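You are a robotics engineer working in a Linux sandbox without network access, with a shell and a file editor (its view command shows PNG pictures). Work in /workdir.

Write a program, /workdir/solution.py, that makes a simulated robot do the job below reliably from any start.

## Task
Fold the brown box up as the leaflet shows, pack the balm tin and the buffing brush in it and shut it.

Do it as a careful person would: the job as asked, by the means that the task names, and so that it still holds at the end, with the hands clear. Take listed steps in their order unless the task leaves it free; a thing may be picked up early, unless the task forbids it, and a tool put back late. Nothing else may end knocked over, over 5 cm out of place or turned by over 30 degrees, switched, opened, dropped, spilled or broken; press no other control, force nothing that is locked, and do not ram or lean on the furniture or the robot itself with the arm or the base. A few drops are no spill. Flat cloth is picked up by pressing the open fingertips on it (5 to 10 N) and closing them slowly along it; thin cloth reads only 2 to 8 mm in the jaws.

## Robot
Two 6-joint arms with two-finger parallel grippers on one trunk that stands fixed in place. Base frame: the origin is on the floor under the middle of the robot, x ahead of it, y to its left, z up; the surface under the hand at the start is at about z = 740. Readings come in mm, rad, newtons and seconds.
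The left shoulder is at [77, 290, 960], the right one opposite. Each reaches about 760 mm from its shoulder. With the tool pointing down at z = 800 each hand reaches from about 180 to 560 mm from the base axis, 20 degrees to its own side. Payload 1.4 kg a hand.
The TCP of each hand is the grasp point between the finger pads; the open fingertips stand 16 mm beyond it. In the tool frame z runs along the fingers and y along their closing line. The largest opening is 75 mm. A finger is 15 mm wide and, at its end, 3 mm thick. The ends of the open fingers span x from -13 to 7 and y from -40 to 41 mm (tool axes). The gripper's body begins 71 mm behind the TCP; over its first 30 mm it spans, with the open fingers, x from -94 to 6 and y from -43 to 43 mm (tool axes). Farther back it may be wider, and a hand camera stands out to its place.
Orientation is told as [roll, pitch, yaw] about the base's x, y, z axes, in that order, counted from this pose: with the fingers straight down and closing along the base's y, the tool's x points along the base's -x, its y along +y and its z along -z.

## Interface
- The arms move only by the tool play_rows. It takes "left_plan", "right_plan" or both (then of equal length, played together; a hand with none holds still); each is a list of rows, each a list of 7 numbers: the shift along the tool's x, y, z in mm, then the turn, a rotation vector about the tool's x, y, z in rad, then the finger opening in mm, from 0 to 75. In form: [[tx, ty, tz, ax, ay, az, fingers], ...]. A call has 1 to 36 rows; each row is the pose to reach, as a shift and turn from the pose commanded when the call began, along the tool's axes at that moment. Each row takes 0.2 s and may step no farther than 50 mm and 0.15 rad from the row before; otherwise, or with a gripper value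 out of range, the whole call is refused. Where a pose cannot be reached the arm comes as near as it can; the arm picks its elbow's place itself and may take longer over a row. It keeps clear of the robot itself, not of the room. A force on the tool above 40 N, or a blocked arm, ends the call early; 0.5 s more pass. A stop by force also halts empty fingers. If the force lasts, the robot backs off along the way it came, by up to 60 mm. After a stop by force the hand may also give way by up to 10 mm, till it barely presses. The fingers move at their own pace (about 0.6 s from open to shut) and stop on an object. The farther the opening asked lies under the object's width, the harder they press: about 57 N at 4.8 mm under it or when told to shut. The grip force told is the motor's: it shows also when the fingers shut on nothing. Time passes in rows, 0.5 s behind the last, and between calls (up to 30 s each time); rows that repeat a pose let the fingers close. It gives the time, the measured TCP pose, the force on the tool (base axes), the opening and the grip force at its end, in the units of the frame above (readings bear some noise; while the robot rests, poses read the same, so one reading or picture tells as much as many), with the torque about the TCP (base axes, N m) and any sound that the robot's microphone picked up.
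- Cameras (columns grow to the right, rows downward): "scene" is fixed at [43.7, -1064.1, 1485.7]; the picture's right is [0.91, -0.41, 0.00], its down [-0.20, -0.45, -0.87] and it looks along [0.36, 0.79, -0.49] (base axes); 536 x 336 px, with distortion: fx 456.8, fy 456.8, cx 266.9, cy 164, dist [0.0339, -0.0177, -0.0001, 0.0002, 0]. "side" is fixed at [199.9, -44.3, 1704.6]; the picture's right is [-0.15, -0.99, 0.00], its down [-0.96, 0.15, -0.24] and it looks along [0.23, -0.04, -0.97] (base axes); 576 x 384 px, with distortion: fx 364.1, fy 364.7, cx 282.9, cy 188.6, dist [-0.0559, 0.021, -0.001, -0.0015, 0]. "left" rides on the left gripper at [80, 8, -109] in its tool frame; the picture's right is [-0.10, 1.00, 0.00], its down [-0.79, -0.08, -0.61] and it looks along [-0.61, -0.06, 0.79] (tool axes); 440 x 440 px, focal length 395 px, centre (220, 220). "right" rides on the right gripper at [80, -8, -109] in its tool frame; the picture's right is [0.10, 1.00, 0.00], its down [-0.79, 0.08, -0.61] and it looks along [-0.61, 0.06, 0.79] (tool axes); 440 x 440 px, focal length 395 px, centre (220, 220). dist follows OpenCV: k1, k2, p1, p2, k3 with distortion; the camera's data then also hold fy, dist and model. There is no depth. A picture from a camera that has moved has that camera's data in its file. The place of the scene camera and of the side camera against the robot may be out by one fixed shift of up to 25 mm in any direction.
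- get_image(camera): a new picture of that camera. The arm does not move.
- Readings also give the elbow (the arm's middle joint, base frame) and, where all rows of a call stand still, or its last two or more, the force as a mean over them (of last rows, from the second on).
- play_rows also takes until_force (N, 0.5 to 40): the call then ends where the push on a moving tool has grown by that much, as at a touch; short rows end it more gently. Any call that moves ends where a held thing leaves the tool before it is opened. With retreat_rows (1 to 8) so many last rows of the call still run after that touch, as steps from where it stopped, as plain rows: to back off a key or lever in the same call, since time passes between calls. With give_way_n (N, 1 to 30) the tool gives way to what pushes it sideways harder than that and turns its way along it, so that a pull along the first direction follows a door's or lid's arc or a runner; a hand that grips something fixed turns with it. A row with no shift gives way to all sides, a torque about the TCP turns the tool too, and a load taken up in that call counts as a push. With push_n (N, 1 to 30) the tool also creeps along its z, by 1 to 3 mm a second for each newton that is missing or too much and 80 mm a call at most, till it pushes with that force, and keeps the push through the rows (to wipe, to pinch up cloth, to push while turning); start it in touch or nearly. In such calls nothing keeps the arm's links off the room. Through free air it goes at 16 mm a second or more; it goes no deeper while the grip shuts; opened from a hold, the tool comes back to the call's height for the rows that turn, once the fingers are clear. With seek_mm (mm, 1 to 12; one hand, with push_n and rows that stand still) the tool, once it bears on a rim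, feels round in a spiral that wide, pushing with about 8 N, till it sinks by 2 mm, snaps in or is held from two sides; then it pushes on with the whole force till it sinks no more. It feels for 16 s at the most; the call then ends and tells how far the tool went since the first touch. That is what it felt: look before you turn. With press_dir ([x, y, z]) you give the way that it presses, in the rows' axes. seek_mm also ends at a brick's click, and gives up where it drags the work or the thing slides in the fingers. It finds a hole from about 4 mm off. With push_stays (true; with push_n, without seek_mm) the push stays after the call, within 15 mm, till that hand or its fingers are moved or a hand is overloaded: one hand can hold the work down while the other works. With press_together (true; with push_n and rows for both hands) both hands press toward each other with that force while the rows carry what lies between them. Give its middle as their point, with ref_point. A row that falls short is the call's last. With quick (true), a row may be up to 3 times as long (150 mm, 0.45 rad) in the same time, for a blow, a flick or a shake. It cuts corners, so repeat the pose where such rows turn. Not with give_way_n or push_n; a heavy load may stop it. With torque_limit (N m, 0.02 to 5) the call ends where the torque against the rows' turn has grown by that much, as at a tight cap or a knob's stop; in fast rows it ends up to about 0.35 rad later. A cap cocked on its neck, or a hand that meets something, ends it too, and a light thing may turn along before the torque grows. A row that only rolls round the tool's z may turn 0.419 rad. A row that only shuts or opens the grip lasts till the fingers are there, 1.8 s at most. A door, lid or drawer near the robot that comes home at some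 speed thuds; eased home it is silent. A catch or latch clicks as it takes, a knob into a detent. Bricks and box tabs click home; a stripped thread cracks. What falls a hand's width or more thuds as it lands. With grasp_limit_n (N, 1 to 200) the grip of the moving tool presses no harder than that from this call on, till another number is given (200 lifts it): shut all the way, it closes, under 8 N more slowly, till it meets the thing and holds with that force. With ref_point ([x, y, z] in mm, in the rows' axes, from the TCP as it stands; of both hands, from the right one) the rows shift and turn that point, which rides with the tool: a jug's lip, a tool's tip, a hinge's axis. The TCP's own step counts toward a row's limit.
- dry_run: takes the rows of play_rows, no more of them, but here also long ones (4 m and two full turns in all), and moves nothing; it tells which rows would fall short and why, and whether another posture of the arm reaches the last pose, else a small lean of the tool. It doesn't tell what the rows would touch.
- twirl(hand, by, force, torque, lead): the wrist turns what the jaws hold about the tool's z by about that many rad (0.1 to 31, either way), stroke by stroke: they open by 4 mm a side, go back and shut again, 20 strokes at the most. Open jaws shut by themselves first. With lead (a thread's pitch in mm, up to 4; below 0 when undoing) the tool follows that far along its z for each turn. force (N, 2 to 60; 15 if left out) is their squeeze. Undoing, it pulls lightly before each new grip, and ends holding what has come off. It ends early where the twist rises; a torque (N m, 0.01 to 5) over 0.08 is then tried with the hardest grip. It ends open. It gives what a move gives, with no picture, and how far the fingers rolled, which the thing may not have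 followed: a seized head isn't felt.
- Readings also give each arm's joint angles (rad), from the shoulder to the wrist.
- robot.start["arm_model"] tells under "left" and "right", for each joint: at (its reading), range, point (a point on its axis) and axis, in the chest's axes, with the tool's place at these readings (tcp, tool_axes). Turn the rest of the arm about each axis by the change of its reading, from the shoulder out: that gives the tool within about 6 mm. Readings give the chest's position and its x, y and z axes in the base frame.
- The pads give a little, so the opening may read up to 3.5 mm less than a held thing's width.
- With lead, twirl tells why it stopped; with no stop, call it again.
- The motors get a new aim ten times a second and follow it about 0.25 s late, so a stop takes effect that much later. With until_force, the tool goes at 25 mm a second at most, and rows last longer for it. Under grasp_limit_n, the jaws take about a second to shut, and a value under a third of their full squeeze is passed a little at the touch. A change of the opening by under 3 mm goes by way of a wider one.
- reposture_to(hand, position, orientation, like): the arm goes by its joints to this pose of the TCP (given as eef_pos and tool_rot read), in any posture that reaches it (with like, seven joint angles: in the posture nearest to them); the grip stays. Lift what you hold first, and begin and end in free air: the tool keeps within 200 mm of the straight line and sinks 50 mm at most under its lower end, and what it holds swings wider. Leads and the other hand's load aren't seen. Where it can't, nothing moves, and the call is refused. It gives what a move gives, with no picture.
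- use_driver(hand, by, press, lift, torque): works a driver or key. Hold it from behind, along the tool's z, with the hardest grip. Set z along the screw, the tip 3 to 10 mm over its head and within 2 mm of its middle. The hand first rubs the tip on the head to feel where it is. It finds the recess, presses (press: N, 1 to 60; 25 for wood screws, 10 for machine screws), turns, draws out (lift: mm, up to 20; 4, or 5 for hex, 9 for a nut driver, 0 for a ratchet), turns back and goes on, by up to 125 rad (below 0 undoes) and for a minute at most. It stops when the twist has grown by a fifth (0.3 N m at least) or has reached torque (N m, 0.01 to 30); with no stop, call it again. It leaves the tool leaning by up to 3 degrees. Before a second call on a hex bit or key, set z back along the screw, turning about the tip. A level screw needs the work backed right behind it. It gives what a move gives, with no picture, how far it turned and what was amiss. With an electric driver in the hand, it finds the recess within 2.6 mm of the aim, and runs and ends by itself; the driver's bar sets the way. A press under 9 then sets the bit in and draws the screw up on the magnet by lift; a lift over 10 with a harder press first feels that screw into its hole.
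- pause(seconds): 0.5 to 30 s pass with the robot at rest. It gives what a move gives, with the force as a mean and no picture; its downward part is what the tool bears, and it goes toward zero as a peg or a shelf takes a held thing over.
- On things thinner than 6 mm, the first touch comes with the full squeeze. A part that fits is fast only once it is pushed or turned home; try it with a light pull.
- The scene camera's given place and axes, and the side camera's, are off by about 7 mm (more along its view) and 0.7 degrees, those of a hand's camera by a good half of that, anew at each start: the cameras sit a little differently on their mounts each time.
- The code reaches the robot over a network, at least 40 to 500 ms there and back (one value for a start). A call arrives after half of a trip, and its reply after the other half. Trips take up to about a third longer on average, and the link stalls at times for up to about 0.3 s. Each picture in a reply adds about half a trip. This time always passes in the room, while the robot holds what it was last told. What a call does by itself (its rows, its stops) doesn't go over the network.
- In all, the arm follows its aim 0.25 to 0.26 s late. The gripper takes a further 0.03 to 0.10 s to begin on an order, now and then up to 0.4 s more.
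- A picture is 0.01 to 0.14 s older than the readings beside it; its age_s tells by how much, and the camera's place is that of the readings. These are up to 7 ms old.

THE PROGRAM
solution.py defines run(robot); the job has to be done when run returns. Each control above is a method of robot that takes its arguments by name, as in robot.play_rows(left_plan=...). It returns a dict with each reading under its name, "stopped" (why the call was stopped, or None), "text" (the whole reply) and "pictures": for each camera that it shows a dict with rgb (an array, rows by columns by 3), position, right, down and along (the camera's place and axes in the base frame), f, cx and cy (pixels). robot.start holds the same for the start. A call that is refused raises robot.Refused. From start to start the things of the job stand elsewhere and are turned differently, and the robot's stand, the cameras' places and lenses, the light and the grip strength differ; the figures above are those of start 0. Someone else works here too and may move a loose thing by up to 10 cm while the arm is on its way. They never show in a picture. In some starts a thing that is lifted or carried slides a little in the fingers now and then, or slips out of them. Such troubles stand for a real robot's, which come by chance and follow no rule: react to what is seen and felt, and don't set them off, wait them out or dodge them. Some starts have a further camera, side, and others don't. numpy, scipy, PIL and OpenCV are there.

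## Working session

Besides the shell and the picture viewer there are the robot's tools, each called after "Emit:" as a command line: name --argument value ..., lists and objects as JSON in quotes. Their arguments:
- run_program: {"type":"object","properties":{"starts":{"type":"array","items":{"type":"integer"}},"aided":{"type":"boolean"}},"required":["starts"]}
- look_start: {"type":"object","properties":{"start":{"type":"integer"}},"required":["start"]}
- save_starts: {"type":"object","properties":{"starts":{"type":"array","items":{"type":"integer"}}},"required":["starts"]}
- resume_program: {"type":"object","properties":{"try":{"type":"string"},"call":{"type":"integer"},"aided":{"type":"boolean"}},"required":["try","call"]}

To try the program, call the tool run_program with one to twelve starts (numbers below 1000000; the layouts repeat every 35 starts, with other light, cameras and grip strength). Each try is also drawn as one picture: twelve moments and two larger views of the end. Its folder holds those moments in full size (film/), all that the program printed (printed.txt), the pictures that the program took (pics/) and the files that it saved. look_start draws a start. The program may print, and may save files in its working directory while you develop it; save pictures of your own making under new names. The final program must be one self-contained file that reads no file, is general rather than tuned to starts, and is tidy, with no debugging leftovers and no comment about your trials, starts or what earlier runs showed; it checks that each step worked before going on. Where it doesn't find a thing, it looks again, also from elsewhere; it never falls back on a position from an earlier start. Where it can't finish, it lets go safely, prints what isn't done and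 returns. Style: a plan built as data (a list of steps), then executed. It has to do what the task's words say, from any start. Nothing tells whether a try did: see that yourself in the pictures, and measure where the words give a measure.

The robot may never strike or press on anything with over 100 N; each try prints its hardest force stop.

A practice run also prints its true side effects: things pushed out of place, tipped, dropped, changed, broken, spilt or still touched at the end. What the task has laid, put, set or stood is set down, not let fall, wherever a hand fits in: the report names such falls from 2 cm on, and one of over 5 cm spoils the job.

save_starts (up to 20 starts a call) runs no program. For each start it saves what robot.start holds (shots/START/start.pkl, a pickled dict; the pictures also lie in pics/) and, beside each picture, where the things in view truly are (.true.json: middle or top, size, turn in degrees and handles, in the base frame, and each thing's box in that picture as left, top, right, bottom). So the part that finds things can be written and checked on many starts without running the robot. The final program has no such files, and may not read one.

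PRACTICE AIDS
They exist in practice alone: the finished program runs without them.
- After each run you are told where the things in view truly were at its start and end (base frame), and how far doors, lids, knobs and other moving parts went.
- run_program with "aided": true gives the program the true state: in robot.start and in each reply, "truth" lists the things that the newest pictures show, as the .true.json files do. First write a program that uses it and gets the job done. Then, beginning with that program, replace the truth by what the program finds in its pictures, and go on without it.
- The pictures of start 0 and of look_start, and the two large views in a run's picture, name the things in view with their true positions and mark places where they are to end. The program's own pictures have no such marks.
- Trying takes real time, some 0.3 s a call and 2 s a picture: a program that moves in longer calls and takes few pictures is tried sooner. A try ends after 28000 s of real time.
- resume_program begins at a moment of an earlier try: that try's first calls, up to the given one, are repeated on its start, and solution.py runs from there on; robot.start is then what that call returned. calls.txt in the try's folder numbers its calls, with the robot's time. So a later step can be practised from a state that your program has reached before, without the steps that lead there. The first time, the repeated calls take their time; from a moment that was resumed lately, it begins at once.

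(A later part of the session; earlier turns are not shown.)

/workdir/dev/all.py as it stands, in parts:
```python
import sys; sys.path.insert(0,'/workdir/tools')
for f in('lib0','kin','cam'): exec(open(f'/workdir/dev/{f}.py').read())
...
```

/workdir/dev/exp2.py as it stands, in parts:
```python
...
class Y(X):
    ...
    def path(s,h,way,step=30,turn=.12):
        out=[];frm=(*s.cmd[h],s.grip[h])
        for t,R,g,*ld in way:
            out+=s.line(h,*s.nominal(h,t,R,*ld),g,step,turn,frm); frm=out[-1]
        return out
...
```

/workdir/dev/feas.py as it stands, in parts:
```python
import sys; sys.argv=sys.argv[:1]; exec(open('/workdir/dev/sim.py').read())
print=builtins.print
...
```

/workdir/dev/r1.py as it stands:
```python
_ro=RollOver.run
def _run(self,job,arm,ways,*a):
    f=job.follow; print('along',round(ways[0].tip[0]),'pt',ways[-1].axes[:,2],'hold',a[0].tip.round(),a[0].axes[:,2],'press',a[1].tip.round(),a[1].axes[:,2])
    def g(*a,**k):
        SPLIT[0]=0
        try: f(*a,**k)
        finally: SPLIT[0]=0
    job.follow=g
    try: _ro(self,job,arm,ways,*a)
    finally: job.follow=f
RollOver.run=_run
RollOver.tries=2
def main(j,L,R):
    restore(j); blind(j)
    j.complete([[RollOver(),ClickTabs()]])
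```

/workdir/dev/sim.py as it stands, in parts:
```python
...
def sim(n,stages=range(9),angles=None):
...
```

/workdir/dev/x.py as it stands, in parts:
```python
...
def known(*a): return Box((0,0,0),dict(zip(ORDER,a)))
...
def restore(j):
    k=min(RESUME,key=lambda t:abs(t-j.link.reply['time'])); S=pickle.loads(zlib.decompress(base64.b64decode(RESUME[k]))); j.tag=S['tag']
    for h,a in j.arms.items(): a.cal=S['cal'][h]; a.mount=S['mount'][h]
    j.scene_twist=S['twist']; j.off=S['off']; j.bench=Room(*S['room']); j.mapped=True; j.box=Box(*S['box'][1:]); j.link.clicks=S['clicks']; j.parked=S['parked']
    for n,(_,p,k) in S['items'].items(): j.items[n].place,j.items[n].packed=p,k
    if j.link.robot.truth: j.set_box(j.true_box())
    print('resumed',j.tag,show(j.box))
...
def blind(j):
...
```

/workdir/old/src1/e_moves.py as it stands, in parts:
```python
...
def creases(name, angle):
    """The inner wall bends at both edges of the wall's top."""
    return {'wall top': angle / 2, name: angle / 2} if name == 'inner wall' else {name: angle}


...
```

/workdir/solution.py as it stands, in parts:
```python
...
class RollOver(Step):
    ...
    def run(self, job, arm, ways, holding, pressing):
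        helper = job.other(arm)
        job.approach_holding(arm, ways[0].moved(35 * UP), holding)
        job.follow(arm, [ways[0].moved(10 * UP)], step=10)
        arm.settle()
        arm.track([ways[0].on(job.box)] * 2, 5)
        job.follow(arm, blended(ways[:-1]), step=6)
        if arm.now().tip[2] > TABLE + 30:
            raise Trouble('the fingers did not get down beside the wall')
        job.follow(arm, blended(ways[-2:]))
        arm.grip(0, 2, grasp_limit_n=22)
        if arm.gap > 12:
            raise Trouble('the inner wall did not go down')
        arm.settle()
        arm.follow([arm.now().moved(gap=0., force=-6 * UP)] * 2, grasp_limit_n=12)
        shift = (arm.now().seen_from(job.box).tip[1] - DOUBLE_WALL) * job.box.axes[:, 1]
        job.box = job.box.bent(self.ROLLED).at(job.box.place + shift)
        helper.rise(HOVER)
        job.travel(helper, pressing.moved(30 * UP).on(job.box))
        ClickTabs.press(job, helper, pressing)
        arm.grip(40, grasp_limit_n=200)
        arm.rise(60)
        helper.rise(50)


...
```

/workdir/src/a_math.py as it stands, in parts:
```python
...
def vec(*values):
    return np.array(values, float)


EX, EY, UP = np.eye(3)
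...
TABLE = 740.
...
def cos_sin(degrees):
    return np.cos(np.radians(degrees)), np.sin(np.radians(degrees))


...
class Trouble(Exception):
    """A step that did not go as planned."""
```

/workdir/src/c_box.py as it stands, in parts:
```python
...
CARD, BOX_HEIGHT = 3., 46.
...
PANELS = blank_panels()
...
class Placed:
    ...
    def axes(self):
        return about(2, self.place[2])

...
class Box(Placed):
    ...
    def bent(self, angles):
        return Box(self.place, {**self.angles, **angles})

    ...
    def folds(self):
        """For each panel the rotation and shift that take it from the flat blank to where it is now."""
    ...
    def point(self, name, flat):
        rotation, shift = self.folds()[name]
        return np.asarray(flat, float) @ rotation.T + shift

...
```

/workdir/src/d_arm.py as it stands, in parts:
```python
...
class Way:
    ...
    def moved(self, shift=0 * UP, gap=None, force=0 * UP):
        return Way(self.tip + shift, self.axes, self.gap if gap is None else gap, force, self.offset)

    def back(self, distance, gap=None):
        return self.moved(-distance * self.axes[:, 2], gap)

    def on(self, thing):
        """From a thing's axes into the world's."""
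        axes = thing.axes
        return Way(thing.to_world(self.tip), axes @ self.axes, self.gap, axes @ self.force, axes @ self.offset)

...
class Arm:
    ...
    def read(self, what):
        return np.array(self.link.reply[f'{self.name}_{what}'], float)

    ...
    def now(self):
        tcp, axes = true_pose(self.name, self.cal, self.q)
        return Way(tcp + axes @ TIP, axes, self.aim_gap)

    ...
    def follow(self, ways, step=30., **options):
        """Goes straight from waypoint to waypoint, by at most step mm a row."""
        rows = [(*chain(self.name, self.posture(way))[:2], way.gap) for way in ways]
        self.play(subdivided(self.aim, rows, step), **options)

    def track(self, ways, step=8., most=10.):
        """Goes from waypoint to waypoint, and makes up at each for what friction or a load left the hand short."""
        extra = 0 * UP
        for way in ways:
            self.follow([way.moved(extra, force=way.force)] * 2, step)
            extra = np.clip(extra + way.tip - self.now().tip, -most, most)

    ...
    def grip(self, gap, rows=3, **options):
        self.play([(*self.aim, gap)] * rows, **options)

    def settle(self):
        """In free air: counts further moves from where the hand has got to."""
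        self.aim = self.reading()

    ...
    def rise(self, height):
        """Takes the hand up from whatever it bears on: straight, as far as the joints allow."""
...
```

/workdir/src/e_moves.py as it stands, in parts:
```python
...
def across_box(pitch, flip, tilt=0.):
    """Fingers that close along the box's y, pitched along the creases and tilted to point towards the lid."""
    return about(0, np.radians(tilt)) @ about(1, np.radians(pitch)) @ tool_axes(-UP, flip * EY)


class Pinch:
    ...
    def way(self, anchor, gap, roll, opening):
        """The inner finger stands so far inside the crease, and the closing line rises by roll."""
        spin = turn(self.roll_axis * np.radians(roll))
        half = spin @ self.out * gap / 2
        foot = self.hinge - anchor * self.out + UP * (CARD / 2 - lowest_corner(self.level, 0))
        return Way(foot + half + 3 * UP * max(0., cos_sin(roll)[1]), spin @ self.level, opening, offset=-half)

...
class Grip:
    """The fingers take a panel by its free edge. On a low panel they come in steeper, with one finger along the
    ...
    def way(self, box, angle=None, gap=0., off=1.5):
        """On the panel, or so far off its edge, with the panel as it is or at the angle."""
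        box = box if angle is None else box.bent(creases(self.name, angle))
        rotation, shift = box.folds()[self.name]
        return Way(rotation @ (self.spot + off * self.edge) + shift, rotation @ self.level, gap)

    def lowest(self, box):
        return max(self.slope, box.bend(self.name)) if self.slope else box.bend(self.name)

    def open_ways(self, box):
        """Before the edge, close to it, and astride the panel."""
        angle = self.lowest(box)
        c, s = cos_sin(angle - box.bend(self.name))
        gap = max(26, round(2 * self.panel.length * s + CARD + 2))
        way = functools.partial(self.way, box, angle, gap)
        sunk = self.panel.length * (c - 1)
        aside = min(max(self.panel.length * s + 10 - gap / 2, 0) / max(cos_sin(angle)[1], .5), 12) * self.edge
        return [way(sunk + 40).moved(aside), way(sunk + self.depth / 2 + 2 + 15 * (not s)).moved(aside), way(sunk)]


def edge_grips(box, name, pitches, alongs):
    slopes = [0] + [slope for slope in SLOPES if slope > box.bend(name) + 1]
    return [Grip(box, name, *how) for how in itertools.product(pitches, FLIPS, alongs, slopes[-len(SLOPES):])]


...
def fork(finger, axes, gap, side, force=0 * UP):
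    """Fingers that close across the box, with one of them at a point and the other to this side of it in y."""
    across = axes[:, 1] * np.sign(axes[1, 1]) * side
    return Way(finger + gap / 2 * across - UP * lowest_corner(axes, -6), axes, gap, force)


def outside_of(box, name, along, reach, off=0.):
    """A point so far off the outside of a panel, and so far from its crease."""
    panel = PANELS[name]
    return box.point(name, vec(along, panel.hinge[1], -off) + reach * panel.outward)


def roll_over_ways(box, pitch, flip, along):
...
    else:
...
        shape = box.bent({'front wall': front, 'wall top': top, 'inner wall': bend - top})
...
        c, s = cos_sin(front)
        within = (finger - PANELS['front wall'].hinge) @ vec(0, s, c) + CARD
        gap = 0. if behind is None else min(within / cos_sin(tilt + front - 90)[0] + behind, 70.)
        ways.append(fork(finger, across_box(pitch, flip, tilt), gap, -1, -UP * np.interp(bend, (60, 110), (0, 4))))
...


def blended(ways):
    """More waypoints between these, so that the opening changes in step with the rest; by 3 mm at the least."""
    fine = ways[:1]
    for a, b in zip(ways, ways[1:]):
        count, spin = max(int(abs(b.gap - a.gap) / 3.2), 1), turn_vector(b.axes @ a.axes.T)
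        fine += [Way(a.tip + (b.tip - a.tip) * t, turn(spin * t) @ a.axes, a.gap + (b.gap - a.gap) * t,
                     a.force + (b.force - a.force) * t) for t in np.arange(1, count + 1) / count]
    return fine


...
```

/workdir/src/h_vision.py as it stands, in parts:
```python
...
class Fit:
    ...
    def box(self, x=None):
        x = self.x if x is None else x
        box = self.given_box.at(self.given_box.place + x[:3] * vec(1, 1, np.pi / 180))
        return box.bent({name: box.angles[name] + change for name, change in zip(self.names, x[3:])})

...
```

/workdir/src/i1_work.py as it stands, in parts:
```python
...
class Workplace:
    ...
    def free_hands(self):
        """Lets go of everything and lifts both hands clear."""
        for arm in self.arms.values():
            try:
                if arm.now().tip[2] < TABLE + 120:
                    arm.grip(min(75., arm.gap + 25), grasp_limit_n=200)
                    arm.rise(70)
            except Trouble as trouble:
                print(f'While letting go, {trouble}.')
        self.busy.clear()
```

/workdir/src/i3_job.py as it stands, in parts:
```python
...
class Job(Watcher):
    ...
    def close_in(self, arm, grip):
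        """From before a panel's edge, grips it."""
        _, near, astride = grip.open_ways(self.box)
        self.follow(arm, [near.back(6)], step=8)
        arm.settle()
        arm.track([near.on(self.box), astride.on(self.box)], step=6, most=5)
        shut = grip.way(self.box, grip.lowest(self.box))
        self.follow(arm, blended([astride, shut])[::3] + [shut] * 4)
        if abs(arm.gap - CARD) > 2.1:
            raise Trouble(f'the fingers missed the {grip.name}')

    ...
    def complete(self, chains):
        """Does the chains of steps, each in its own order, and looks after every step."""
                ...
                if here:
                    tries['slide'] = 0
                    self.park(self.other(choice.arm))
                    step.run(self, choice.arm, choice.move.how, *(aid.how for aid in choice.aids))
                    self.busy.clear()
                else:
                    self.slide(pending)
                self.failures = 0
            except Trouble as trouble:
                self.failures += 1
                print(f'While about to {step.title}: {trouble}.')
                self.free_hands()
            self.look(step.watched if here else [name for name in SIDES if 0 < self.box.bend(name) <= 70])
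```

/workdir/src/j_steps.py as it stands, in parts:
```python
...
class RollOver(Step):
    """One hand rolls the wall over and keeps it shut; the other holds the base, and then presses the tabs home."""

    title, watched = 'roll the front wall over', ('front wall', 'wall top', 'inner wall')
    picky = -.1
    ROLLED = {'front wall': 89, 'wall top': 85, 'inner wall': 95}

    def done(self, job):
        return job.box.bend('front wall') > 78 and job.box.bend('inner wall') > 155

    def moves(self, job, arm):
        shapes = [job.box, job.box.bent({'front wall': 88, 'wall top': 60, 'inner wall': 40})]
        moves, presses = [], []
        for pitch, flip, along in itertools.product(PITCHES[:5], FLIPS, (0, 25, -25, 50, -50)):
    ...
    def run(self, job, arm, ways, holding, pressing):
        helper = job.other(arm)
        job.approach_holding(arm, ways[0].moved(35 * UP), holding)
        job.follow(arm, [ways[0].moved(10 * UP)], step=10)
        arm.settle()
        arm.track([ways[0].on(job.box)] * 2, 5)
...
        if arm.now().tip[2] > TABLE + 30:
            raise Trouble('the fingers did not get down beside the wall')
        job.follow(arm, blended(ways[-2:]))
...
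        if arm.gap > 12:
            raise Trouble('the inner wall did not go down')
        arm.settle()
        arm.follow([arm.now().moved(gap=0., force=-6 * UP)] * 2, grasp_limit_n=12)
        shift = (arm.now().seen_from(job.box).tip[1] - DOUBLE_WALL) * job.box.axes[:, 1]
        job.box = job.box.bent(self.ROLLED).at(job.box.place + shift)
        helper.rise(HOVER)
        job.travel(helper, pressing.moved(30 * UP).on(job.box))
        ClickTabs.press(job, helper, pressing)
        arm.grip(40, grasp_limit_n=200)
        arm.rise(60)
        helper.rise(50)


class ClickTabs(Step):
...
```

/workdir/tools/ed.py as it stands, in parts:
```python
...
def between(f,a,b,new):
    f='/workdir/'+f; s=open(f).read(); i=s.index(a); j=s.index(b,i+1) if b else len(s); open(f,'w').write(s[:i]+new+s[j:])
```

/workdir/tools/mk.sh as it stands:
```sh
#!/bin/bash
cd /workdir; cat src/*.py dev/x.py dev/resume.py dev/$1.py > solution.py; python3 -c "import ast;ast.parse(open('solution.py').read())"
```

```bash
cd /workdir; export OMP_NUM_THREADS=1 OPENBLAS_NUM_THREADS=1; cat > /tmp/e.py <<'E'
import sys; sys.path.insert(0,'/workdir/tools'); from ed import *
between('src/e_moves.py','def roll_over_ways','def blended','''def roll_over_ways(box, pitch, flip, along):
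    """The leading finger scoops the inner wall up, unless it stands. The other then stands the front wall up from
    outside, and stays against it while the leading one carries the inner wall over and down to the floor."""
    front, bend = min(box.bend('front wall'), 85), min(box.bend('inner wall'), 120)
    if front < 30:
        ways = [fork(vec(along, y, 2), across_box(pitch, flip, 45), 0., -1) for y in (-174, -153)]
        shapes = [(12, 18, None), (32, 30, None), (54, 38, 38), (72, 44, 30), (85, 52, 12), (85, 75, 1), (85, 95, 0)]
    else:
        ways, level = [], max(bend, 168 - front)
        shapes = [(front, part, 18) for part in np.linspace(bend - 28, level, 6)]
        shapes += [(front, level, 5), (front, level, 0), ((front + 85) / 2, level, 0)]
    for front, bend, behind in shapes + [(85, 120, 0), (85, 138, 0)]:
        top = min(.6 * bend, 85)
        shape = box.bent({'front wall': front, 'wall top': top, 'inner wall': bend - top})
        finger = outside_of(shape, 'inner wall', along, 26)
        tilt = min(45, np.interp(front + bend, (140, 160, 180, 203, 223), (45, 40, 28, 16, 8)) + (85 - front) * .8)
        c, s = cos_sin(front)
        within = (finger - PANELS['front wall'].hinge) @ vec(0, s, c) + CARD
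        gap = 0. if behind is None else min(within / cos_sin(tilt + front - 90)[0] + behind, 70.)
        ways.append(fork(finger, across_box(pitch, flip, tilt), gap, -1, -UP * np.interp(bend, (60, 110), (0, 4))))
    return ways + [fork(vec(along, y, z), across_box(pitch, flip), gap, -1, -push * UP)
                   for y, z, gap, push in ((-48, 16, 27., 3), (-49, 11, 26., 3), (-61, 11, 14., 2))]


''')
between('src/j_steps.py','''        job.follow(arm, blended(ways[:-1]), step=6)''','''        shift =''','''        job.follow(arm, blended(ways[:-7]), step=6)
        arm.track([way.on(job.box) for way in ways[-8:-1]], 6, 8)
        if arm.now().tip[2] > TABLE + 30:
            raise Trouble('the fingers did not get down beside the wall')
        job.follow(arm, blended(ways[-2:]))
        arm.grip(0, 2)
        if arm.gap > 12:
            raise Trouble('the inner wall did not go down')
        arm.settle()
        arm.follow([arm.now().moved(gap=0., force=-6 * UP)] * 2, grasp_limit_n=12)
''')
sub('src/j_steps.py',"    ROLLED = {","    picky = -.1\n    ROLLED = {")
E
python3 /tmp/e.py; cat > /tmp/p2.py <<'E'
import sys; sys.argv=sys.argv[:1]; exec(open('/workdir/dev/sim.py').read())
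print=builtins.print
for st in ((0,7,11),(57,72,14),(52,22,70),(55,20,20)):
  print(st, *[f'{(w.tip+w.axes[:,1]*w.gap/2)[1:].round()}{(w.tip-w.axes[:,1]*w.gap/2)[1:].round()}'.replace('.','').replace('  ',' ')+f'{round(np.degrees(np.arcsin(w.axes[2,1])))}' for w in roll_over_ways(known(88,88,86,86,92,92,*st,0,0,0,0,0),0,1,0)])
E
python3 /tmp/p2.py; sed -i 's/RollOver.tries=2/RollOver.tries=3/' dev/r1.py; tools/mk.sh r1
```

```text
(0, 7, 11) [-174  2][-174  2]45 [-153  2][-153  2]45 [-143  25][-143  25]45 [-126  52][-126  52]45 [-99 69][-140  27]45 [-74 73][-113  34]45 [-54 69][-87 37]45 [-47 60][-78 34]40 [-44 50][-77 32]28 [-45 37][-77 29]15 [-49 29][-77 25]8 [-48 16][-75 16]0 [-49 11][-75 11]0 [-61 11][-75 11]0
(57, 72, 14) [-85 69][-118  35]45 [-80 66][-115  31]45 [-75 63][-112  26]45 [-72 59][-109  22]45 [-68 55][-106  17]45 [-66 50][-103  13]45 [-66 50][-94 22]45 [-66 50][-91 25]45 [-54 47][-83 25]38 [-45 37][-77 29]15 [-49 29][-77 25]8 [-48 16][-75 16]0 [-49 11][-75 11]0 [-61 11][-75 11]0
(52, 22, 70) [-88 66][-122  32]45 [-83 64][-119  28]45 [-79 61][-116  24]45 [-75 57][-112  20]45 [-72 53][-109  16]45 [-69 48][-106  12]45 [-69 48][-97 21]45 [-69 48][-93 24]45 [-56 46][-83 24]39 [-45 37][-77 29]15 [-49 29][-77 25]8 [-48 16][-75 16]0 [-49 11][-75 11]0 [-61 11][-75 11]0
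(55, 20, 20) [-111  66][-129  48]45 [-101  69][-126  44]45 [-90 69][-122  37]45 [-80 65][-116  29]45 [-73 58][-110  21]45 [-67 49][-104  12]45 [-67 49][-95 21]45 [-67 49][-92 25]45 [-55 47][-83 24]38 [-45 37][-77 29]15 [-49 29][-77 25]8 [-48 16][-75 16]0 [-49 11][-75 11]0 [-61 11][-75 11]0
```

Emit:
resume_program --try "081_start3" --call 213 --aided true

```text
start 3: the program ran to its end; ended at 759 s after 50 calls; force stops 0; side effects: none; picture: runs/084_start3/film.png
truly, at the start (base frame, mm): brown box middle [431.0, -93.0, 741.0], turned 144.0 degrees; balm tin middle [441.0, 124.0, 752.0], turned -102.0 degrees; brown box inside top [430.0, -94.0, 743.0], turned 144.0 degrees; buffing brush middle [564.0, 168.0, 754.0], turned -71.0 degrees; brown box right back ear middle [285.0, -100.0, 741.0], turned to 0.0 degrees (shut 90.0, open 0.0); brown box back wall middle [375.0, -168.0, 741.0], turned to -0.0 degrees (shut 90.0, open 0.0); brown box right side middle [339.0, -26.0, 741.0], turned to 0.0 degrees (shut 90.0, open 0.0); brown box right lid wing middle [238.0, -180.0, 741.0], turned to 0.0 degrees (shut 90.0, open 0.0); brown box lid middle [323.0, -239.0, 741.0], turned to -0.0 degrees (shut 90.0, open 0.0); brown box left back ear middle [467.0, -234.0, 741.0], turned to 0.0 degrees (shut 90.0, open 0.0); brown box right front ear middle [396.0, 51.0, 741.0], turned to -0.0 degrees (shut 90.0, open 0.0); brown box lid flap middle [274.0, -306.0, 741.0], turned to 0.0 degrees (shut 90.0, open 0.0); brown box front wall middle [486.0, -18.0, 741.0], turned to -0.0 degrees (shut 90.0, open 0.0); brown box left lid wing middle [405.0, -302.0, 741.0], turned to 0.0 degrees (shut 90.0, open 0.0); brown box left side middle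 [522.0, -160.0, 741.0], turned to 0.0 degrees (shut 90.0, open 0.0); brown box wall top middle [501.0, 3.0, 741.0], turned to -0.0 degrees (shut 90.0, open 0.0)
truly, at the end (base frame, mm): brown box middle [380.0, -141.0, 742.0], turned -141.0 degrees; balm tin middle [442.0, 125.0, 752.0], turned -103.0 degrees; brown box inside top [381.0, -143.0, 743.0], turned -141.0 degrees; buffing brush middle [564.0, 168.0, 754.0], turned -71.0 degrees; brown box wall top middle [337.0, -88.0, 785.0], turned to 81.4 degrees (shut 90.0, open 0.0); brown box inner wall middle [339.0, -91.0, 764.0], turned to 97.6 degrees (shut 90.0, open 0.0); brown box front wall middle [335.0, -85.0, 763.0], turned to 89.4 degrees (shut 90.0, open 0.0); brown box right front ear middle [287.0, -129.0, 764.0], turned to 89.5 degrees (shut 90.0, open 0.0); brown box left side middle [452.0, -84.0, 763.0], turned to 88.7 degrees (shut 90.0, open 0.0); brown box right side middle [308.0, -199.0, 763.0], turned to 88.7 degrees (shut 90.0, open 0.0); brown box left back ear middle [474.0, -150.0, 764.0], turned to 94.4 degrees (shut 90.0, open 0.0); brown box right back ear middle [370.0, -237.0, 764.0], turned to 90.7 degrees (shut 90.0, open 0.0); brown box back wall middle [439.0, -214.0, 742.0], turned to -0.1 degrees (shut 90.0, open 0.0); brown box lid middle [494.0, -282.0, 742.0], turned to -0.1 degrees (shut 90.0, open 0.0); brown box left lid wing middle [576.0, -220.0, 742.0], turned to 0.7 degrees (shut 90.0, open 0.0); brown box right lid wing middle [415.0, -349.0, 742.0], turned to 0.5 degrees (shut 90.0, open 0.0)
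truly, parts that move: brown box right back ear turns from 90 (shut) to 0 (open) degrees: 0 at the start, 0 to 90.8 on the way, 90.7 at the end; brown box back wall turns from 90 (shut) to 0 (open) degrees: -0 at the start, -0.6 to 0.4 on the way, -0.1 at the end; brown box right side turns from 90 (shut) to 0 (open) degrees: 0 at the start, 0 to 88.7 on the way, 88.7 at the end; brown box right lid wing turns from 90 (shut) to 0 (open) degrees: 0 at the start, 0 to 0.5 on the way, 0.5 at the end; brown box lid turns from 90 (shut) to 0 (open) degrees: -0 at the start, -0.1 to 0.1 on the way, -0.1 at the end; brown box left back ear turns from 90 (shut) to 0 (open) degrees: 0 at the start, 0 to 94.5 on the way, 94.4 at the end; brown box right front ear turns from 90 (shut) to 0 (open) degrees: -0 at the start, -0 to 89.5 on the way, 89.5 at the end; brown box lid flap turns from 90 (shut) to 0 (open) degrees: 0 at the start, 0 to 0 on the way, 0 at the end
```

```bash
cd /workdir; export OMP_NUM_THREADS=1 OPENBLAS_NUM_THREADS=1; tools/log.sh 084; python3 dev/tape.py 084_start3 24 56 fw wt iw
```

```text
== 084_start3
 resumed 081_start3:213 [409 -242] 11 87 85 | 83 87 91 94 | 0 7 11 | 0 0 | 0 1 0 slide RLside to [384 -142] -139 c15 @379,-142,-141 rs86 ls84 lfe87 rbe91 lbe94 wt7 iw11; along -50 pt [0.42 0 -0.91] hold [0 45 5] [-0.3 -0.3 -0.91] press [70 -68 49] [-0.24 -0.2 -0.95] roll front wall over L 0.8/0.3 c50 rs89 ls89 lfe90 fw89 wt81 iw98 ck2; end t 759.0 cpu 9
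24 L g -51,-177,11 F0,0,2 g0 lag-1,-3,-3 a0,7,11   
25 L track -50,-173,3 F0,-5,8 g0 lag0,1,0 a0,7,11   
26 L track -50,-173,4 F0,1,-2 g0 lag-1,3,0 a0,7,11   
27 L g -47,-111,54 F0,-6,2 g56  a64,19,20   
28 L g -48,-70,61 F1,-6,2 g46 lag2,1,6 a91,18,20   
29 L track -47,-70,60 F-2,-2,3 g46 lag3,1,6 a91,18,20   
30 L track -48,-60,52 F1,-8,7 g41 lag5,6,12 a91,32,29   
31 L track -48,-58,45 F1,-6,8 g39 lag8,12,15 a92,50,30   
32 L track -48,-59,40 F0,-8,14 g34 lag10,13,19 a92,56,42   
33 L track -48,-60,38 F-1,-7,21 g29 lag10,12,22 a91,46,63   
34 L track -52,-61,17 F1,-5,4 g27 lag6,7,10 a88,81,70   
35 L track -51,-61,13 F0,1,4 g26 lag5,8,10 a88,84,70   
36 L g -51,-65,15 F1,0,1 g18  a89,72,95  STOP 
37 L g -51,-67,14 F1,-8,3 g15 lag0,2,3 a89,74,97   
38 L grip -51,-69,15 F1,-6,3 g8 lag0,0,4 a90,70,110   
39 L run -52,-70,13 F0,-4,10 g9 lag1,3,5 a90,70,110   
40 R rise 8,44,48 F0,0,-2 g0 lag1,0,-6 a90,70,110   
42 R hover 68,-68,58 F0,0,1 g0 lag-2,1,1 a90,70,110   
43 R hover 69,-69,56 F1,0,2 g0 lag-1,1,0 a90,70,110   
44 R land 73,-69,47 F2,3,15 g0 lag-9,-5,8 a90,77,103   
45 R grip 74,-69,46 F3,2,22 g0 lag-8,-4,7 a90,80,100   click
46 L grip -51,-69,14 F0,-1,1 g40 lag2,4,6 a89,81,98 tilt1  
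47 L rise -52,-70,60 F0,1,-1 g40 lag-1,-1,-14 a89,81,98 tilt1  
48 R unload 73,-70,48 F1,0,2 g0 lag14,7,-15 a89,81,98   
49 R rise 69,-70,96 F0,0,-2 g0 lag-3,0,-2 a89,81,98   
50 R wait 72,-71,96 F-3,1,-2 g0  a89,81,98   
```

```bash
cd /workdir; cat > dev/r2.py <<'E'
_g=Arm.grip; _once=[1]
def _grip(s,gap,rows=3,**o):
    if _once[0] and gap==0 and rows==2 and not o: _once[0]=0; raise Trouble('test')
    return _g(s,gap,rows,**o)
Arm.grip=_grip
RollOver.tries=3
def main(j,L,R):
    restore(j); blind(j)
    j.complete([[RollOver(),ClickTabs()]])
E
tools/mk.sh r2
```

```text
(no output)
```

Emit:
resume_program --try "081_start0" --call 271 --aided true

```text
start 0: the program ran to its end; ended at 976 s after 110 calls; force stops 1, the hardest at 42 N; side effects: none; picture: runs/085_start0/film.png
truly, at the start (base frame, mm): brown box middle [440.0, -101.0, 741.0], turned -148.0 degrees; balm tin middle [366.0, 123.0, 752.0], turned 37.0 degrees; brown box inside top [441.0, -103.0, 743.0], turned -148.0 degrees; buffing brush middle [637.0, 54.0, 754.0], turned 19.0 degrees; brown box right side middle [344.0, -161.0, 741.0], turned to 0.0 degrees (shut 90.0, open 0.0); brown box right front ear middle [294.0, -81.0, 741.0], turned to -0.0 degrees (shut 90.0, open 0.0); brown box inner wall middle [364.0, 19.0, 741.0], turned to 0.0 degrees (shut 90.0, open 0.0); brown box wall top middle [377.0, -1.0, 741.0], turned to -0.0 degrees (shut 90.0, open 0.0); brown box right back ear middle [394.0, -240.0, 741.0], turned to 0.0 degrees (shut 90.0, open 0.0); brown box front wall middle [391.0, -22.0, 741.0], turned to -0.0 degrees (shut 90.0, open 0.0); brown box left front ear middle [485.0, 39.0, 741.0], turned to -0.0 degrees (shut 90.0,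 open 0.0); brown box back wall middle [490.0, -180.0, 741.0], turned to -0.0 degrees (shut 90.0, open 0.0); brown box right lid wing middle [450.0, -312.0, 741.0], turned to 0.0 degrees (shut 90.0, open 0.0); brown box lid middle [536.0, -255.0, 741.0], turned to 0.0 degrees (shut 90.0, open 0.0); brown box left side middle [536.0, -41.0, 741.0], turned to 0.0 degrees (shut 90.0, open 0.0); brown box left back ear middle [585.0, -120.0, 741.0], turned to 0.0 degrees (shut 90.0, open 0.0)
truly, at the end (base frame, mm): brown box middle [437.0, -13.0, 741.0], turned -157.0 degrees; balm tin middle [366.0, 123.0, 752.0], turned 37.0 degrees; brown box inside top [437.0, -14.0, 743.0], turned -157.0 degrees; buffing brush middle [637.0, 54.0, 754.0], turned 19.0 degrees; brown box wall top middle [410.0, 50.0, 785.0], turned to 86.7 degrees (shut 90.0, open 0.0); brown box inner wall middle [412.0, 47.0, 764.0], turned to 92.4 degrees (shut 90.0, open 0.0); brown box front wall middle [409.0, 53.0, 763.0], turned to 89.3 degrees (shut 90.0, open 0.0); brown box right front ear middle [350.0, 25.0, 763.0], turned to 89.5 degrees (shut 90.0, open 0.0); brown box right side middle [352.0, -48.0, 763.0], turned to 89.0 degrees (shut 90.0, open 0.0); brown box left side middle [521.0, 22.0, 763.0], turned to 89.0 degrees (shut 90.0, open 0.0); brown box right back ear middle [400.0, -101.0, 763.0], turned to 93.1 degrees (shut 90.0, open 0.0); brown box left back ear middle [526.0, -53.0, 763.0], turned to 83.0 degrees (shut 90.0, open 0.0); brown box back wall middle [472.0, -99.0, 741.0], turned to -0.0 degrees (shut 90.0, open 0.0); brown box right lid wing middle [412.0, -222.0, 742.0], turned to 0.2 degrees (shut 90.0, open 0.0); brown box lid middle [506.0, -180.0, 741.0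], turned to 0.0 degrees (shut 90.0, open 0.0); brown box left lid wing middle [603.0, -143.0, 742.0], turned to 0.2 degrees (shut 90.0, open 0.0)
truly, parts that move: brown box right side turns from 90 (shut) to 0 (open) degrees: 0 at the start, 0 to 90.1 on the way, 89 at the end; brown box right front ear turns from 90 (shut) to 0 (open) degrees: -0 at the start, -0 to 100.6 on the way, 89.5 at the end; brown box inner wall turns from 90 (shut) to 0 (open) degrees: 0 at the start, 0 to 111.2 on the way, 92.4 at the end; brown box wall top turns from 90 (shut) to 0 (open) degrees: -0 at the start, -0 to 97.7 on the way, 86.7 at the end; brown box right back ear turns from 90 (shut) to 0 (open) degrees: 0 at the start, 0 to 93.4 on the way, 93.1 at the end; brown box front wall turns from 90 (shut) to 0 (open) degrees: -0 at the start, -0.3 to 91.3 on the way, 89.3 at the end; brown box left front ear turns from 90 (shut) to 0 (open) degrees: -0 at the start, -0 to 112.2 on the way, 89.5 at the end; brown box back wall turns from 90 (shut) to 0 (open) degrees: -0 at the start, -0.5 to 2.7 on the way, -0 at the end
```

```bash
cd /workdir; export OMP_NUM_THREADS=1 OPENBLAS_NUM_THREADS=1; tools/log.sh 085; python3 dev/tape.py 085_start0 24 82 fw wt iw | grep -v hover
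```

```text
== 085_start0
 resumed 081_start0:271 [397 -178] -171 85 88 | 86 83 93 86 | 0 12 4 | 0 0 | 0 0 0 slide RLside to [422 -253] -41 c14 @421,-248,-43 rs85 ls88 rfe86 lfe83 rbe93 lbe86 wt12 iw4; roll front wall over R 1.0/0.6 W:test. c41 lbe83 fw51 wt54 iw60; roll front wall over R 1.0/0.1 W:Rarm stopped (row 4 at 42 N c65 wt30 iw64; slide RRside to [433 -10] -159 c77 @434,-10,-157; roll front wall over L 0.8/0.5 c110 rs89 rfe90 lfe90 fw89 wt87 iw92 ck2; end t 975.7 cpu 20
24 R run 45,-74,54 F-1,-3,2 g46 lag-2,0,1 a90,25,10   
25 R track 45,-74,54 F-1,-3,2 g46 lag-1,0,1 a90,25,10   
26 R track 46,-65,49 F-3,-4,4 g41 lag-3,3,5 a91,39,15   
27 R track 46,-61,42 F-4,-3,6 g38 lag-3,8,7 a91,62,15   
28 R track 46,-60,37 F-3,-3,11 g34 lag-4,13,11 a91,64,33   
29 R track 48,-63,25 F-4,0,7 g29 lag-2,14,8 a89,98,32   
30 R track 50,-63,13 F-2,0,5 g27 lag0,12,5 a89,97,52   
31 R track 49,-64,10 F0,2,4 g27 lag2,14,4 a89,98,55   
32 R run 48,-66,11 F3,1,2 g15 lag2,6,2 a89,74,96   
While about to roll the front wall over: test.
33 L grip -39,34,8 F1,-1,3 g25  a89,76,94  STOP 
34 L grip -44,32,7 F-3,1,4 g25  a89,78,90  STOP 
35 L grip -45,34,7 F-2,1,5 g25  a90,70,108  STOP 
36 L grip -48,32,3 F-3,1,12 g25 lag33,-7,27 a90,70,108   
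37 L unload -46,33,6 F-5,1,3 g25 lag-16,4,-20 a90,70,108 box-2,1,-1   
38 L rise -52,36,60 F0,0,-1 g25 lag-9,2,-17 a89,71,101 box-3,-1,0   
39 R grip 55,-66,12 F-1,0,1 g39 lag2,5,2 a87,69,82   
40 R rise 55,-61,79 F1,0,-2 g39 lag3,2,-3 a70,56,62 box2,-4,0 tilt9  
41 R wait 53,-70,80 F1,0,-3 g39  a51,54,60 box0,7,0   
roll front wall over R 1.0/0.1
48 L land -55,37,3 F-4,0,19 g0 lag23,-3,26 a51,54,60   
49 L grip -56,36,1 F-8,1,25 g0 lag22,-4,24 a51,53,59   
50 R run 49,-96,52 F-2,0,2 g52 lag-1,1,0 a51,53,59   
51 R track 50,-95,41 F0,-1,2 g52 lag1,4,2 a51,53,59   
52 R track 49,-96,40 F0,0,2 g52 lag2,5,1 a51,53,59   
53 R run 48,-78,34 F0,-2,2 g38 lag0,10,7 a59,53,58   
54 R track 48,-78,34 F0,-1,2 g38 lag0,10,7 a60,53,58   
55 R track 49,-81,37 F-2,1,4 g34 lag1,10,7 a56,54,58   
56 R track 48,-71,36 F-2,-3,5 g36 lag1,10,8 a68,52,58   
57 R track 48,-62,34 F-2,-1,1 g37  a78,33,85 box0,3,2  STOP 
58 R track 48,-63,33 F-3,0,4 g36 lag1,11,6 a78,33,85   
59 R track 47,-61,33 F1,-3,20 g34 lag0,15,11 a84,5,111   
60 R track 47,-60,34 F3,2,14 g41 lag0,18,27 a83,31,87  STOP 
While about to roll the front wall over: the right arm stopped (row 4  at 42 N
61 L grip -41,31,9 F3,-1,1 g25 lag36,-8,33 a85,19,99   
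62 L rise -39,31,73 F0,0,-2 g25 lag2,-1,-5 a85,19,99   
63 R grip 45,-67,29 F-2,-1,2 g60 lag-4,-1,-5 a55,30,64 box-2,7,0   
64 R rise 42,-72,94 F0,0,-2 g60 lag0,0,-5 a51,30,64 box1,3,1   
65 R wait 41,-73,95 F2,2,-2 g60  a51,30,64   
slide right right side to [433. -10.] -159 goal [433. -10.] -159 cost 949 of 2559
69 R close_ 94,-2,61 F-1,-1,1 g26 lag-2,-2,0 a51,30,64   
70 R track 95,-1,54 F-6,-5,0 g26 lag0,-1,-1 a51,30,64   
71 R track 94,0,31 F0,-2,2 g26 lag1,-1,-1 a51,30,64   
72 R close_ 93,0,30 F2,1,2 g2 lag2,1,-3 a51,30,64 box2,-1,1   
73 R slide 95,-1,30 F5,0,4 g2  a51,30,64 box-136,157,-112   
74 R slide 95,-1,30 F3,3,4 g2 lag1,3,-3 a51,30,64 box-20,-11,-7   
75 R grip 95,-1,30 F0,0,0 g30 lag1,2,-2 a51,30,64   
76 R let_go 99,-1,65 F0,0,-2 g30 lag3,3,-6 a51,30,64   
77 R wait 100,-1,65 F-1,0,-2 g30  a51,30,64   
roll front wall over L 0.8/0.5
```

```bash
cd /workdir; export OMP_NUM_THREADS=1 OPENBLAS_NUM_THREADS=1; cat > /tmp/e.py <<'E'
import sys; sys.path.insert(0,'/workdir/tools'); from ed import *
between('src/e_moves.py','''        ways, level = [], max(bend, 168 - front)''','''    for front, bend, behind in shapes''','''        ways, level = [], 168 - front
        shapes = [(front, part, 18) for part in np.linspace(min(bend, level) - 28, level, 6)]
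        shapes += [(part, 168 - part, 0) for part in np.linspace(front, 85, 4)] + [(85, 100, 0)]
''')
between('src/e_moves.py','''    def open_ways(self, box):''','def edge_grips','''    def wedged(self, box, angle, spare=0.):
        """With the panel at this angle: the lower finger at its edge, and the upper one so far from touching it."""
        low, high = (box.bent(creases(self.name, a)) for a in (angle, self.lowest(box)))
        edge = self.spot + self.depth * self.edge
        skew = self.depth * np.tan(np.radians(self.lowest(box) - angle)) + spare
        shift = low.point(self.name, edge) - high.point(self.name, edge) + high.folds()[self.name][0][:, 2] * skew / 2
        return self.way(high).moved(shift, CARD + skew)

    def open_ways(self, box):
        """Before the edge, close to it, and astride the panel."""
        if self.slope:
            astride = self.wedged(box, box.bend(self.name), 18.)
            astride = astride.moved(self.edge * 6 / cos_sin(self.slope)[1], round(astride.gap))
        else:
            astride = self.way(box, gap=26., off=0.)
        return [astride.back(40), astride.back(self.depth / 2 + 2 + 15 * (not self.slope)), astride]

    def closing_ways(self, box):
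        """From astride the panel until the fingers are shut on it."""
        angle, shut = box.bend(self.name), self.way(box, self.lowest(box))
        if not self.slope:
            return [shut] * 4
        ways = [self.open_ways(box)[-1], self.wedged(box, angle, 8.), self.wedged(box, angle), shut]
        return blended(ways)[1:] + [shut] * 3


''')
between('src/i3_job.py','''        shut = grip.way(self.box, grip.lowest(self.box))''','''        if abs(arm.gap - CARD)''','''        self.follow(arm, grip.closing_ways(self.box))
''')
between('src/i1_work.py','''        for arm in self.arms.values():
            try:
                if arm.now().tip[2] < TABLE + 120:''','''            except Trouble as trouble:
                print(f'While letting''','''        for arm in sorted(self.arms.values(), key=lambda arm: -arm.gap):
            try:
                if arm.now().tip[2] < TABLE + 120:
                    if arm.gap > 1:
                        arm.grip(min(75., arm.gap + 30), grasp_limit_n=200)
                    arm.rise(70)
''')
sub('src/i1_work.py','Lets go of everything and lifts both hands clear.','Lets go of everything and lifts both hands clear; one that only holds the card down goes last.')
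E
python3 /tmp/e.py; cat > /tmp/p2.py <<'E'
import sys; sys.argv=sys.argv[:1]; exec(open('/workdir/dev/sim.py').read())
print=builtins.print
for a,sl in ((20,35),(20,57),(28,46),(88,0)):
  b=known(a,0,0,0,0,0,0,0,0,0,0,0,0,0); g=Grip(b,'right side',0,1,0,sl)
  f=lambda w:f'{(w.tip-w.axes[:,1]*w.gap/2)[::2].round()}{(w.tip+w.axes[:,1]*w.gap/2)[::2].round()}'.replace('.','').replace('  ',' ')
  print(a,sl,round(g.depth),'edge',b.point('right side',vec(135,0,0))[::2].round(),*[f(w) for w in g.open_ways(b)],'|',*[f(w) for w in g.closing_ways(b)[:-3]])
E
python3 /tmp/p2.py
```

```text
20 35 16 edge [133.  15.] [165 30][150 50] [140 13][126 33] [132  7][117 27] | [128  7][116 25] [125  7][114 22] [121  7][113 19] [121  7][115 16] [121  7][117 13] [118 12][116 15] [115 18][115 18]
20 57 15 edge [133.  15.] [155 38][129 56] [139 12][112 30] [134  5][107 22] | [131  5][107 20] [129  5][108 18] [127  5][108 17] [127  5][111 14] [127  5][115 12] [122 10][113 16] [117 16][111 20] [113 21][110 23] [108 27][108 27]
28 46 16 edge [131.  21.] [157 39][138 57] [136 18][117 36] [129 11][110 29] | [126 10][110 26] [124 10][110 24] [121 10][109 22] [121 10][112 19] [121 10][115 16] [116 16][113 19] [112 22][112 22]
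88 0 14 edge [95. 45.] [107 71][81 71] [106 55][80 55] [106 31][80 31] | [93 32][93 32]
```

```bash
cd /workdir; sed -n 1,135p src/h_vision.py; grep -n "^def \|^class " src/h_vision.py
```

```text
# ---------------------------------------------------------------- pictures

BENCH_COLOUR = vec(.67, 1, .94)


def colour_balanced(rgb):
    green = rgb[(rgb[..., 0] < .84 * rgb[..., 1]) & (rgb[..., 1] > 50)]
    if len(green) < 3000:
        return rgb
    return rgb * np.float32(BENCH_COLOUR / np.median(green / green[:, 1:2], 0))


class View:
    """A picture without distortion, the place of its camera, and the colour of each pixel."""

    def __init__(self, camera, picture):
        self.camera = camera
        self.position, self.axes = camera_pose(picture)
        self.focal, self.centre = vec(picture['f'], picture.get('fy', picture['f'])), vec(picture['cx'], picture['cy'])
        lens = np.c_[np.diag([*self.focal, 0])[:, :2], [*self.centre, 1]]
        rgb = cv2.undistort(np.float32(picture['rgb']), lens, vec(*picture.get('dist', [0] * 5)))
        self.seen = cv2.erode(np.uint8(rgb.sum(-1) > 0), np.ones((3, 3)))
        r, g, b = np.moveaxis(colour_balanced(cv2.GaussianBlur(rgb, (0, 0), .7) + 1), 2, 0)
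        self.warmth = r - .555 * (g + b)            # zero half way between card and bench
        self.green = (r < .85 * g) & (b < 1.15 * g) & (g > 22)
        self.red = (r > 1.5 * g) & (b > .64 * g) & (r > 50)
        self.tan = (r > 1.3 * b) & (r > 1.04 * g) & (r > 65) & ~self.red
        self.pale = (r > 105) & (r < 1.3 * b) & (r > .95 * g)
        self.brightness = rgb.max(-1)
        self.evidence = self.q = None

    def posed(self, position, axes):
        view = copy.copy(self)
        view.position, view.axes = position, axes
        return view

    def nudged(self, twist):
        """With the camera shifted (mm) and turned (mrad)."""
        return self.posed(self.position + twist[:3], turn(twist[3:6] / 1000) @ self.axes)

    def depth(self, points):
        return np.maximum((points - self.position) @ self.axes[:, 2], 1.)

    def project(self, points):
        own = (points - self.position) @ self.axes
        return own[..., :2] / np.maximum(own[..., 2:], 1.) * self.focal + self.centre

    def scale(self, points):
        """Pixels per mm."""
        return self.focal[0] / self.depth(points)

    def at(self, image, pixels):
        return ndimage.map_coordinates(np.float32(image), np.moveaxis(pixels, -1, 0)[::-1], order=1)

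    def onto_table(self, rays):
        return self.position + rays * (TABLE - self.position[2]) / np.minimum(rays[..., 2:], -1e-3)

    def on_table(self):
        """Where each pixel's ray meets the table's plane."""
        rays = (grid(*map(np.arange, self.seen.shape))[..., ::-1] - self.centre) / self.focal
        return self.onto_table(np.dstack([rays, np.ones(self.seen.shape)]) @ self.axes.T)

    def drawn(self, solids):
        """A mask of convex solids, each given by its corners."""
        mask = np.zeros(self.seen.shape, np.uint8)
        for corners in solids:
            if self.depth(corners).min() > 15:
                cv2.fillConvexPoly(mask, cv2.convexHull(np.int32(self.project(corners) * 16)), 1, shift=4)
        return mask

    def hide(self, centres, radii):
        """Marks as unseen what lies behind these balls."""
        for pixel, radius, scale, depth in zip(self.project(centres), radii, self.scale(centres), self.depth(centres)):
            if depth > radius + 8:
                cv2.circle(self.seen, np.int32(pixel).tolist(), int(radius * scale) + 2, 0, -1)

    def weigh(self, room=None, items=()):
        """Finds which pixels speak for card (1) and against it (-1): floor, leaflet and items say nothing."""
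        if room:
            points = self.on_table()
            bench = (room.on_top(points) > 6) & (look_up(room.from_tall, points) > 5)
        else:
            green = np.argwhere(cv2.erode(np.uint8(self.green), np.ones((7, 7))))[:, ::-1]
            bench = np.zeros(self.seen.shape, np.uint8)
            if len(green):
                cv2.fillConvexPoly(bench, cv2.convexHull(np.int32(green)), 1)
        free = 1 - self.drawn(item.to_world(item.cloud() * 1.2) for item in items)
        self.evidence = (np.float32(self.tan) * bench * free - self.green) * self.seen
        return self


# ---------------------------------------------------------------- finding the box in pictures

def panel_corners(box):
    """The corners of both faces of each panel, in the world."""
    folds = box.folds()
    return [box.to_world(np.vstack([panel.outline + UP * CARD / 2, panel.outline - UP * CARD / 2]) @ folds[name][0].T
                         + folds[name][1]) for name, panel in PANELS.items()]


def rim_samples():
    """Points along the rims of both faces of the flat panels: panel's number, point, and the rim's direction."""
    rows = []
    for number, panel in enumerate(PANELS.values()):
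        for a, b in zip(panel.outline, np.roll(panel.outline, -1, 0)):
            for t, face in itertools.product(np.linspace(2.5, norm(b - a) - 2.5, int(norm(b - a) / 5)), (-1, 1)):
                rows.append([number, *(a + t * unit(b - a) + face * CARD / 2 * UP), *unit(b - a)])
    rows = np.array(rows)
    return rows[:, 0].astype(int), rows[:, 1:4], rows[:, 4:]


RIM_PANELS, RIM_POINTS, RIM_DIRECTIONS = rim_samples()


def rim(box, step=0.):
    folds = box.folds()
    rotations, shifts = (np.array([folds[name][k] for name in PANELS])[RIM_PANELS] for k in (0, 1))
    return box.to_world(apply(rotations, RIM_POINTS + step * RIM_DIRECTIONS) + shifts)


def silhouette(view, box):
    """The numbers of the rim's samples that lie on the box's outline in a view, with their outward normals."""
    points = rim(box)
    pixels = view.project(points)
    normals = unit((view.project(rim(box, 1.)) - pixels)[:, ::-1] * (1, -1) + 1e-9)
    numbers = np.flatnonzero((view.at(view.seen, pixels) > .99) & (view.depth(points) > 40))
    numbers, normals = np.tile(numbers, 2), np.vstack([normals[numbers], -normals[numbers]])
    for corners in panel_corners(box):
        hull = cv2.convexHull(np.float32(view.project(corners)))[:, 0]
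        free = ~inside(hull, pixels[numbers] + .1 * normals) & ~inside(hull, pixels[numbers] + 4 * normals)
        numbers, normals = numbers[free], normals[free]
    return numbers, normals


def find_edges(view, pixels, normals, reach):
6:def colour_balanced(rgb):
13:class View:
94:def panel_corners(box):
101:def rim_samples():
115:def rim(box, step=0.):
121:def silhouette(view, box):
135:def find_edges(view, pixels, normals, reach):
149:class Fit:
247:def places_around(place, distance, degrees, stride):
252:def overlaps(views, box, places):
260:def best_place(views, box, distance, degrees, stride):
270:def likely_places(views, box, count):
287:def covered(views, box):
293:def scan_creases(views, box, names, least_gain):
306:def from_above(views, images, cells, height):
312:def largest_part(mask):
317:def map_room(views, things):
331:def item_pixels(view, item, box, scale):
340:def find_item(views, item, box, room, near=None, within=190.):
369:def bare_bench(views, item):
381:def find_finger_corner(view, pixel):
395:class Sighting:
410:def calibrate(arms, sightings, box):
```

```bash
cd /workdir; sed -n '/^def map_room/,$p' src/h_vision.py | sed -n '/^def item_\|^def find_item\|^def bare/,$p'
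```

```text
def item_pixels(view, item, box, scale):
    """Which pixels have the item's colour, and which show something else; dark ones say nothing."""
    if item.round:
        lid = cv2.morphologyEx(np.uint8(view.red), cv2.MORPH_CLOSE, np.ones((2 * int(5 * scale) + 1,) * 2)) > 0
        return lid, (view.green | view.tan) & ~lid
    card = cv2.dilate(view.drawn(panel_corners(box)), np.ones((5, 5))) > 0
    return view.tan & ~card, view.green | view.red


def find_item(views, item, box, room, near=None, within=190.):
    """The place where the item's coloured part fits the pictures best, and how well from 0 to 1."""
    size = 2.5
    low, high = (vec(170, -700), vec(830, 700)) if near is None else (near[:2] - within - 70, near[:2] + within + 70)
    cells = grid(*(np.arange(a, b, size) for a, b in zip(low, high)))
    votes, weights = 0, 0
    for view in views:
        scale = view.scale(vec(*(low + high) / 2, TABLE)).clip(.2, 1.5)
        own, other = (np.array([from_above([view], [pixels * view.seen], cells, item.size[2] - depth)[0]
                                for depth in (2, 10)]) for pixels in item_pixels(view, item, box, scale))
        votes += scale * (own.min(0) - other.max(0))
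        weights += scale * (own.min(0) + other.max(0))
    match = np.float32(votes / np.maximum(weights, .2))
    allowed = (room.on_top(cells) > 0) & (look_up(room.from_tall, cells) > 0)
    if near is not None:
        allowed &= norm(cells - near[:2]) < within
    offsets = grid(*[np.arange(-28, 29) * size] * 2)
    best = -1., None
    for yaw in [0.] if item.round else np.radians(np.arange(0, 180, 3)):
        outline = item.outline() @ about(2, yaw).T
        body, ring = inside(outline, offsets), inside(outline, offsets, 14) & ~inside(outline, offsets)
        template = cv2.GaussianBlur(np.float32(body / body.sum() - ring / ring.sum()), (0, 0), 1.2)
        scores = np.where(allowed, cv2.filter2D(match, -1, template, borderType=cv2.BORDER_CONSTANT), -1)
        scores /= 2 * template[body].sum()
        if scores.max() > best[0]:
            best = scores.max(), vec(*cells.reshape(-1, 2)[np.argmax(scores)], yaw)
    return best[1], best[0]


def bare_bench(views, item):
    """Whether a view shows only the bench's green where the item was."""
    middle = item.to_world(item.outline() / 2 + item.size[2] * .7 * UP)
    return any(view.at(view.green * view.seen, view.project(middle)).mean() > .8 for view in views)


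# ---------------------------------------------------------------- calibrating the arms on the flat blank

FINGER_CORNERS = np.array([[6.5, -39, 15.5], [6.5, 39, 15.5]])    # of the open fingers, on the camera's side
POSE_NOISE = np.diag([.6] * 3 + [2.] * 3) ** 2                    # what no calibration explains, in mm and mrad


def find_finger_corner(view, pixel):
    """The end of the dark finger that points up to near this pixel, if it stands out against its background."""
    left, top = np.int32(pixel) - 20
    window = cv2.resize(view.brightness[top:top + 46, left:left + 40], None, fx=4, fy=4)
    light, dark = np.median(window[:16]), np.percentile(window[-24:], 8)
    finger = ndimage.label(window < (light + dark) / 2)[0]
    finger = finger == np.argmax(np.bincount(finger[-1], minlength=2)[1:]) + 1
    widths = np.r_[finger.sum(1), [0] * 40]
    end = np.argmax(widths >= 8)
    if light - dark < 45 or end < 8 or not 14 < widths[end + 10] < 48 or not 24 < widths[end + 36] < 84:
        return np.full(2, np.nan)
    return vec(left + (np.flatnonzero(finger[end + 8]).mean() + .5) / 4 - .5, top + end / 4 - .5)


class Sighting:
    """Where a hand's camera was, if the blank lies as given, and the weights of that shift and turn."""

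    def __init__(self, view, box, reaches):
        fit = Fit([view], box, [1e-3] * 3, {}, [(15, 40)]).run(reaches)
        self.view, self.box = fit.view(0), box
        spread = np.linalg.inv(fit.information + np.diag(fit.spreads ** -2.))[3:9, 3:9] + POSE_NOISE
        self.weights = np.linalg.cholesky(np.linalg.inv(spread)).T

    def errors(self, box, position, axes):
        """Of a camera pose, with the blank at another place."""
        position, axes = self.box.to_world(box.to_own(position)), self.box.axes @ box.axes.T @ axes
        return self.weights @ np.r_[position - self.view.position, 1000 * turn_vector(axes @ self.view.axes.T)]


def calibrate(arms, sightings, box):
    """Sets the calibration of both arms, and returns the blank at the place that goes with it."""
    fingers = []
    for arm in arms.values():
        views = [sighting.view for sighting in sightings if sighting.view.camera == arm.name]
        for corner in FINGER_CORNERS:
            found = np.array([find_finger_corner(view, view.posed(*arm.mount).project(corner)) for view in views])
            if np.isfinite(found[:, 0]).sum() > 1:
                fingers.append((arm, views[0], corner, np.nanmedian(found, 0)))

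    def unknowns(x):
        return (box.at(box.place + x[:3] * vec(1, 1, .005)),
                dict(zip(arms, CAL_MEAN + x[3:].reshape(2, -1) * CAL_SPREAD)))

    def errors(x):
        placed, cals = unknowns(x)
        rows = [x[3:], x[:3] / 30]
        for sighting in sightings:
            name = sighting.view.camera
            rows.append(sighting.errors(placed, *arms[name].true_camera(sighting.view.q, cals[name])))
        rows += [(view.posed(*arm.true_mount(cals[arm.name])).project(corner) - pixel) / .4
                 for arm, view, corner, pixel in fingers]
        return np.concatenate(rows)

    x = np.concatenate([[0, 0, 0]] + [(arm.cal - CAL_MEAN) / CAL_SPREAD for arm in arms.values()])
    for loss in ('soft_l1', 'cauchy'):
        x = least_squares(errors, x, loss=loss, f_scale=2.5, ftol=1e-3).x
    box, cals = unknowns(x)
    for name, arm in arms.items():
        arm.cal = cals[name]
    return box
```

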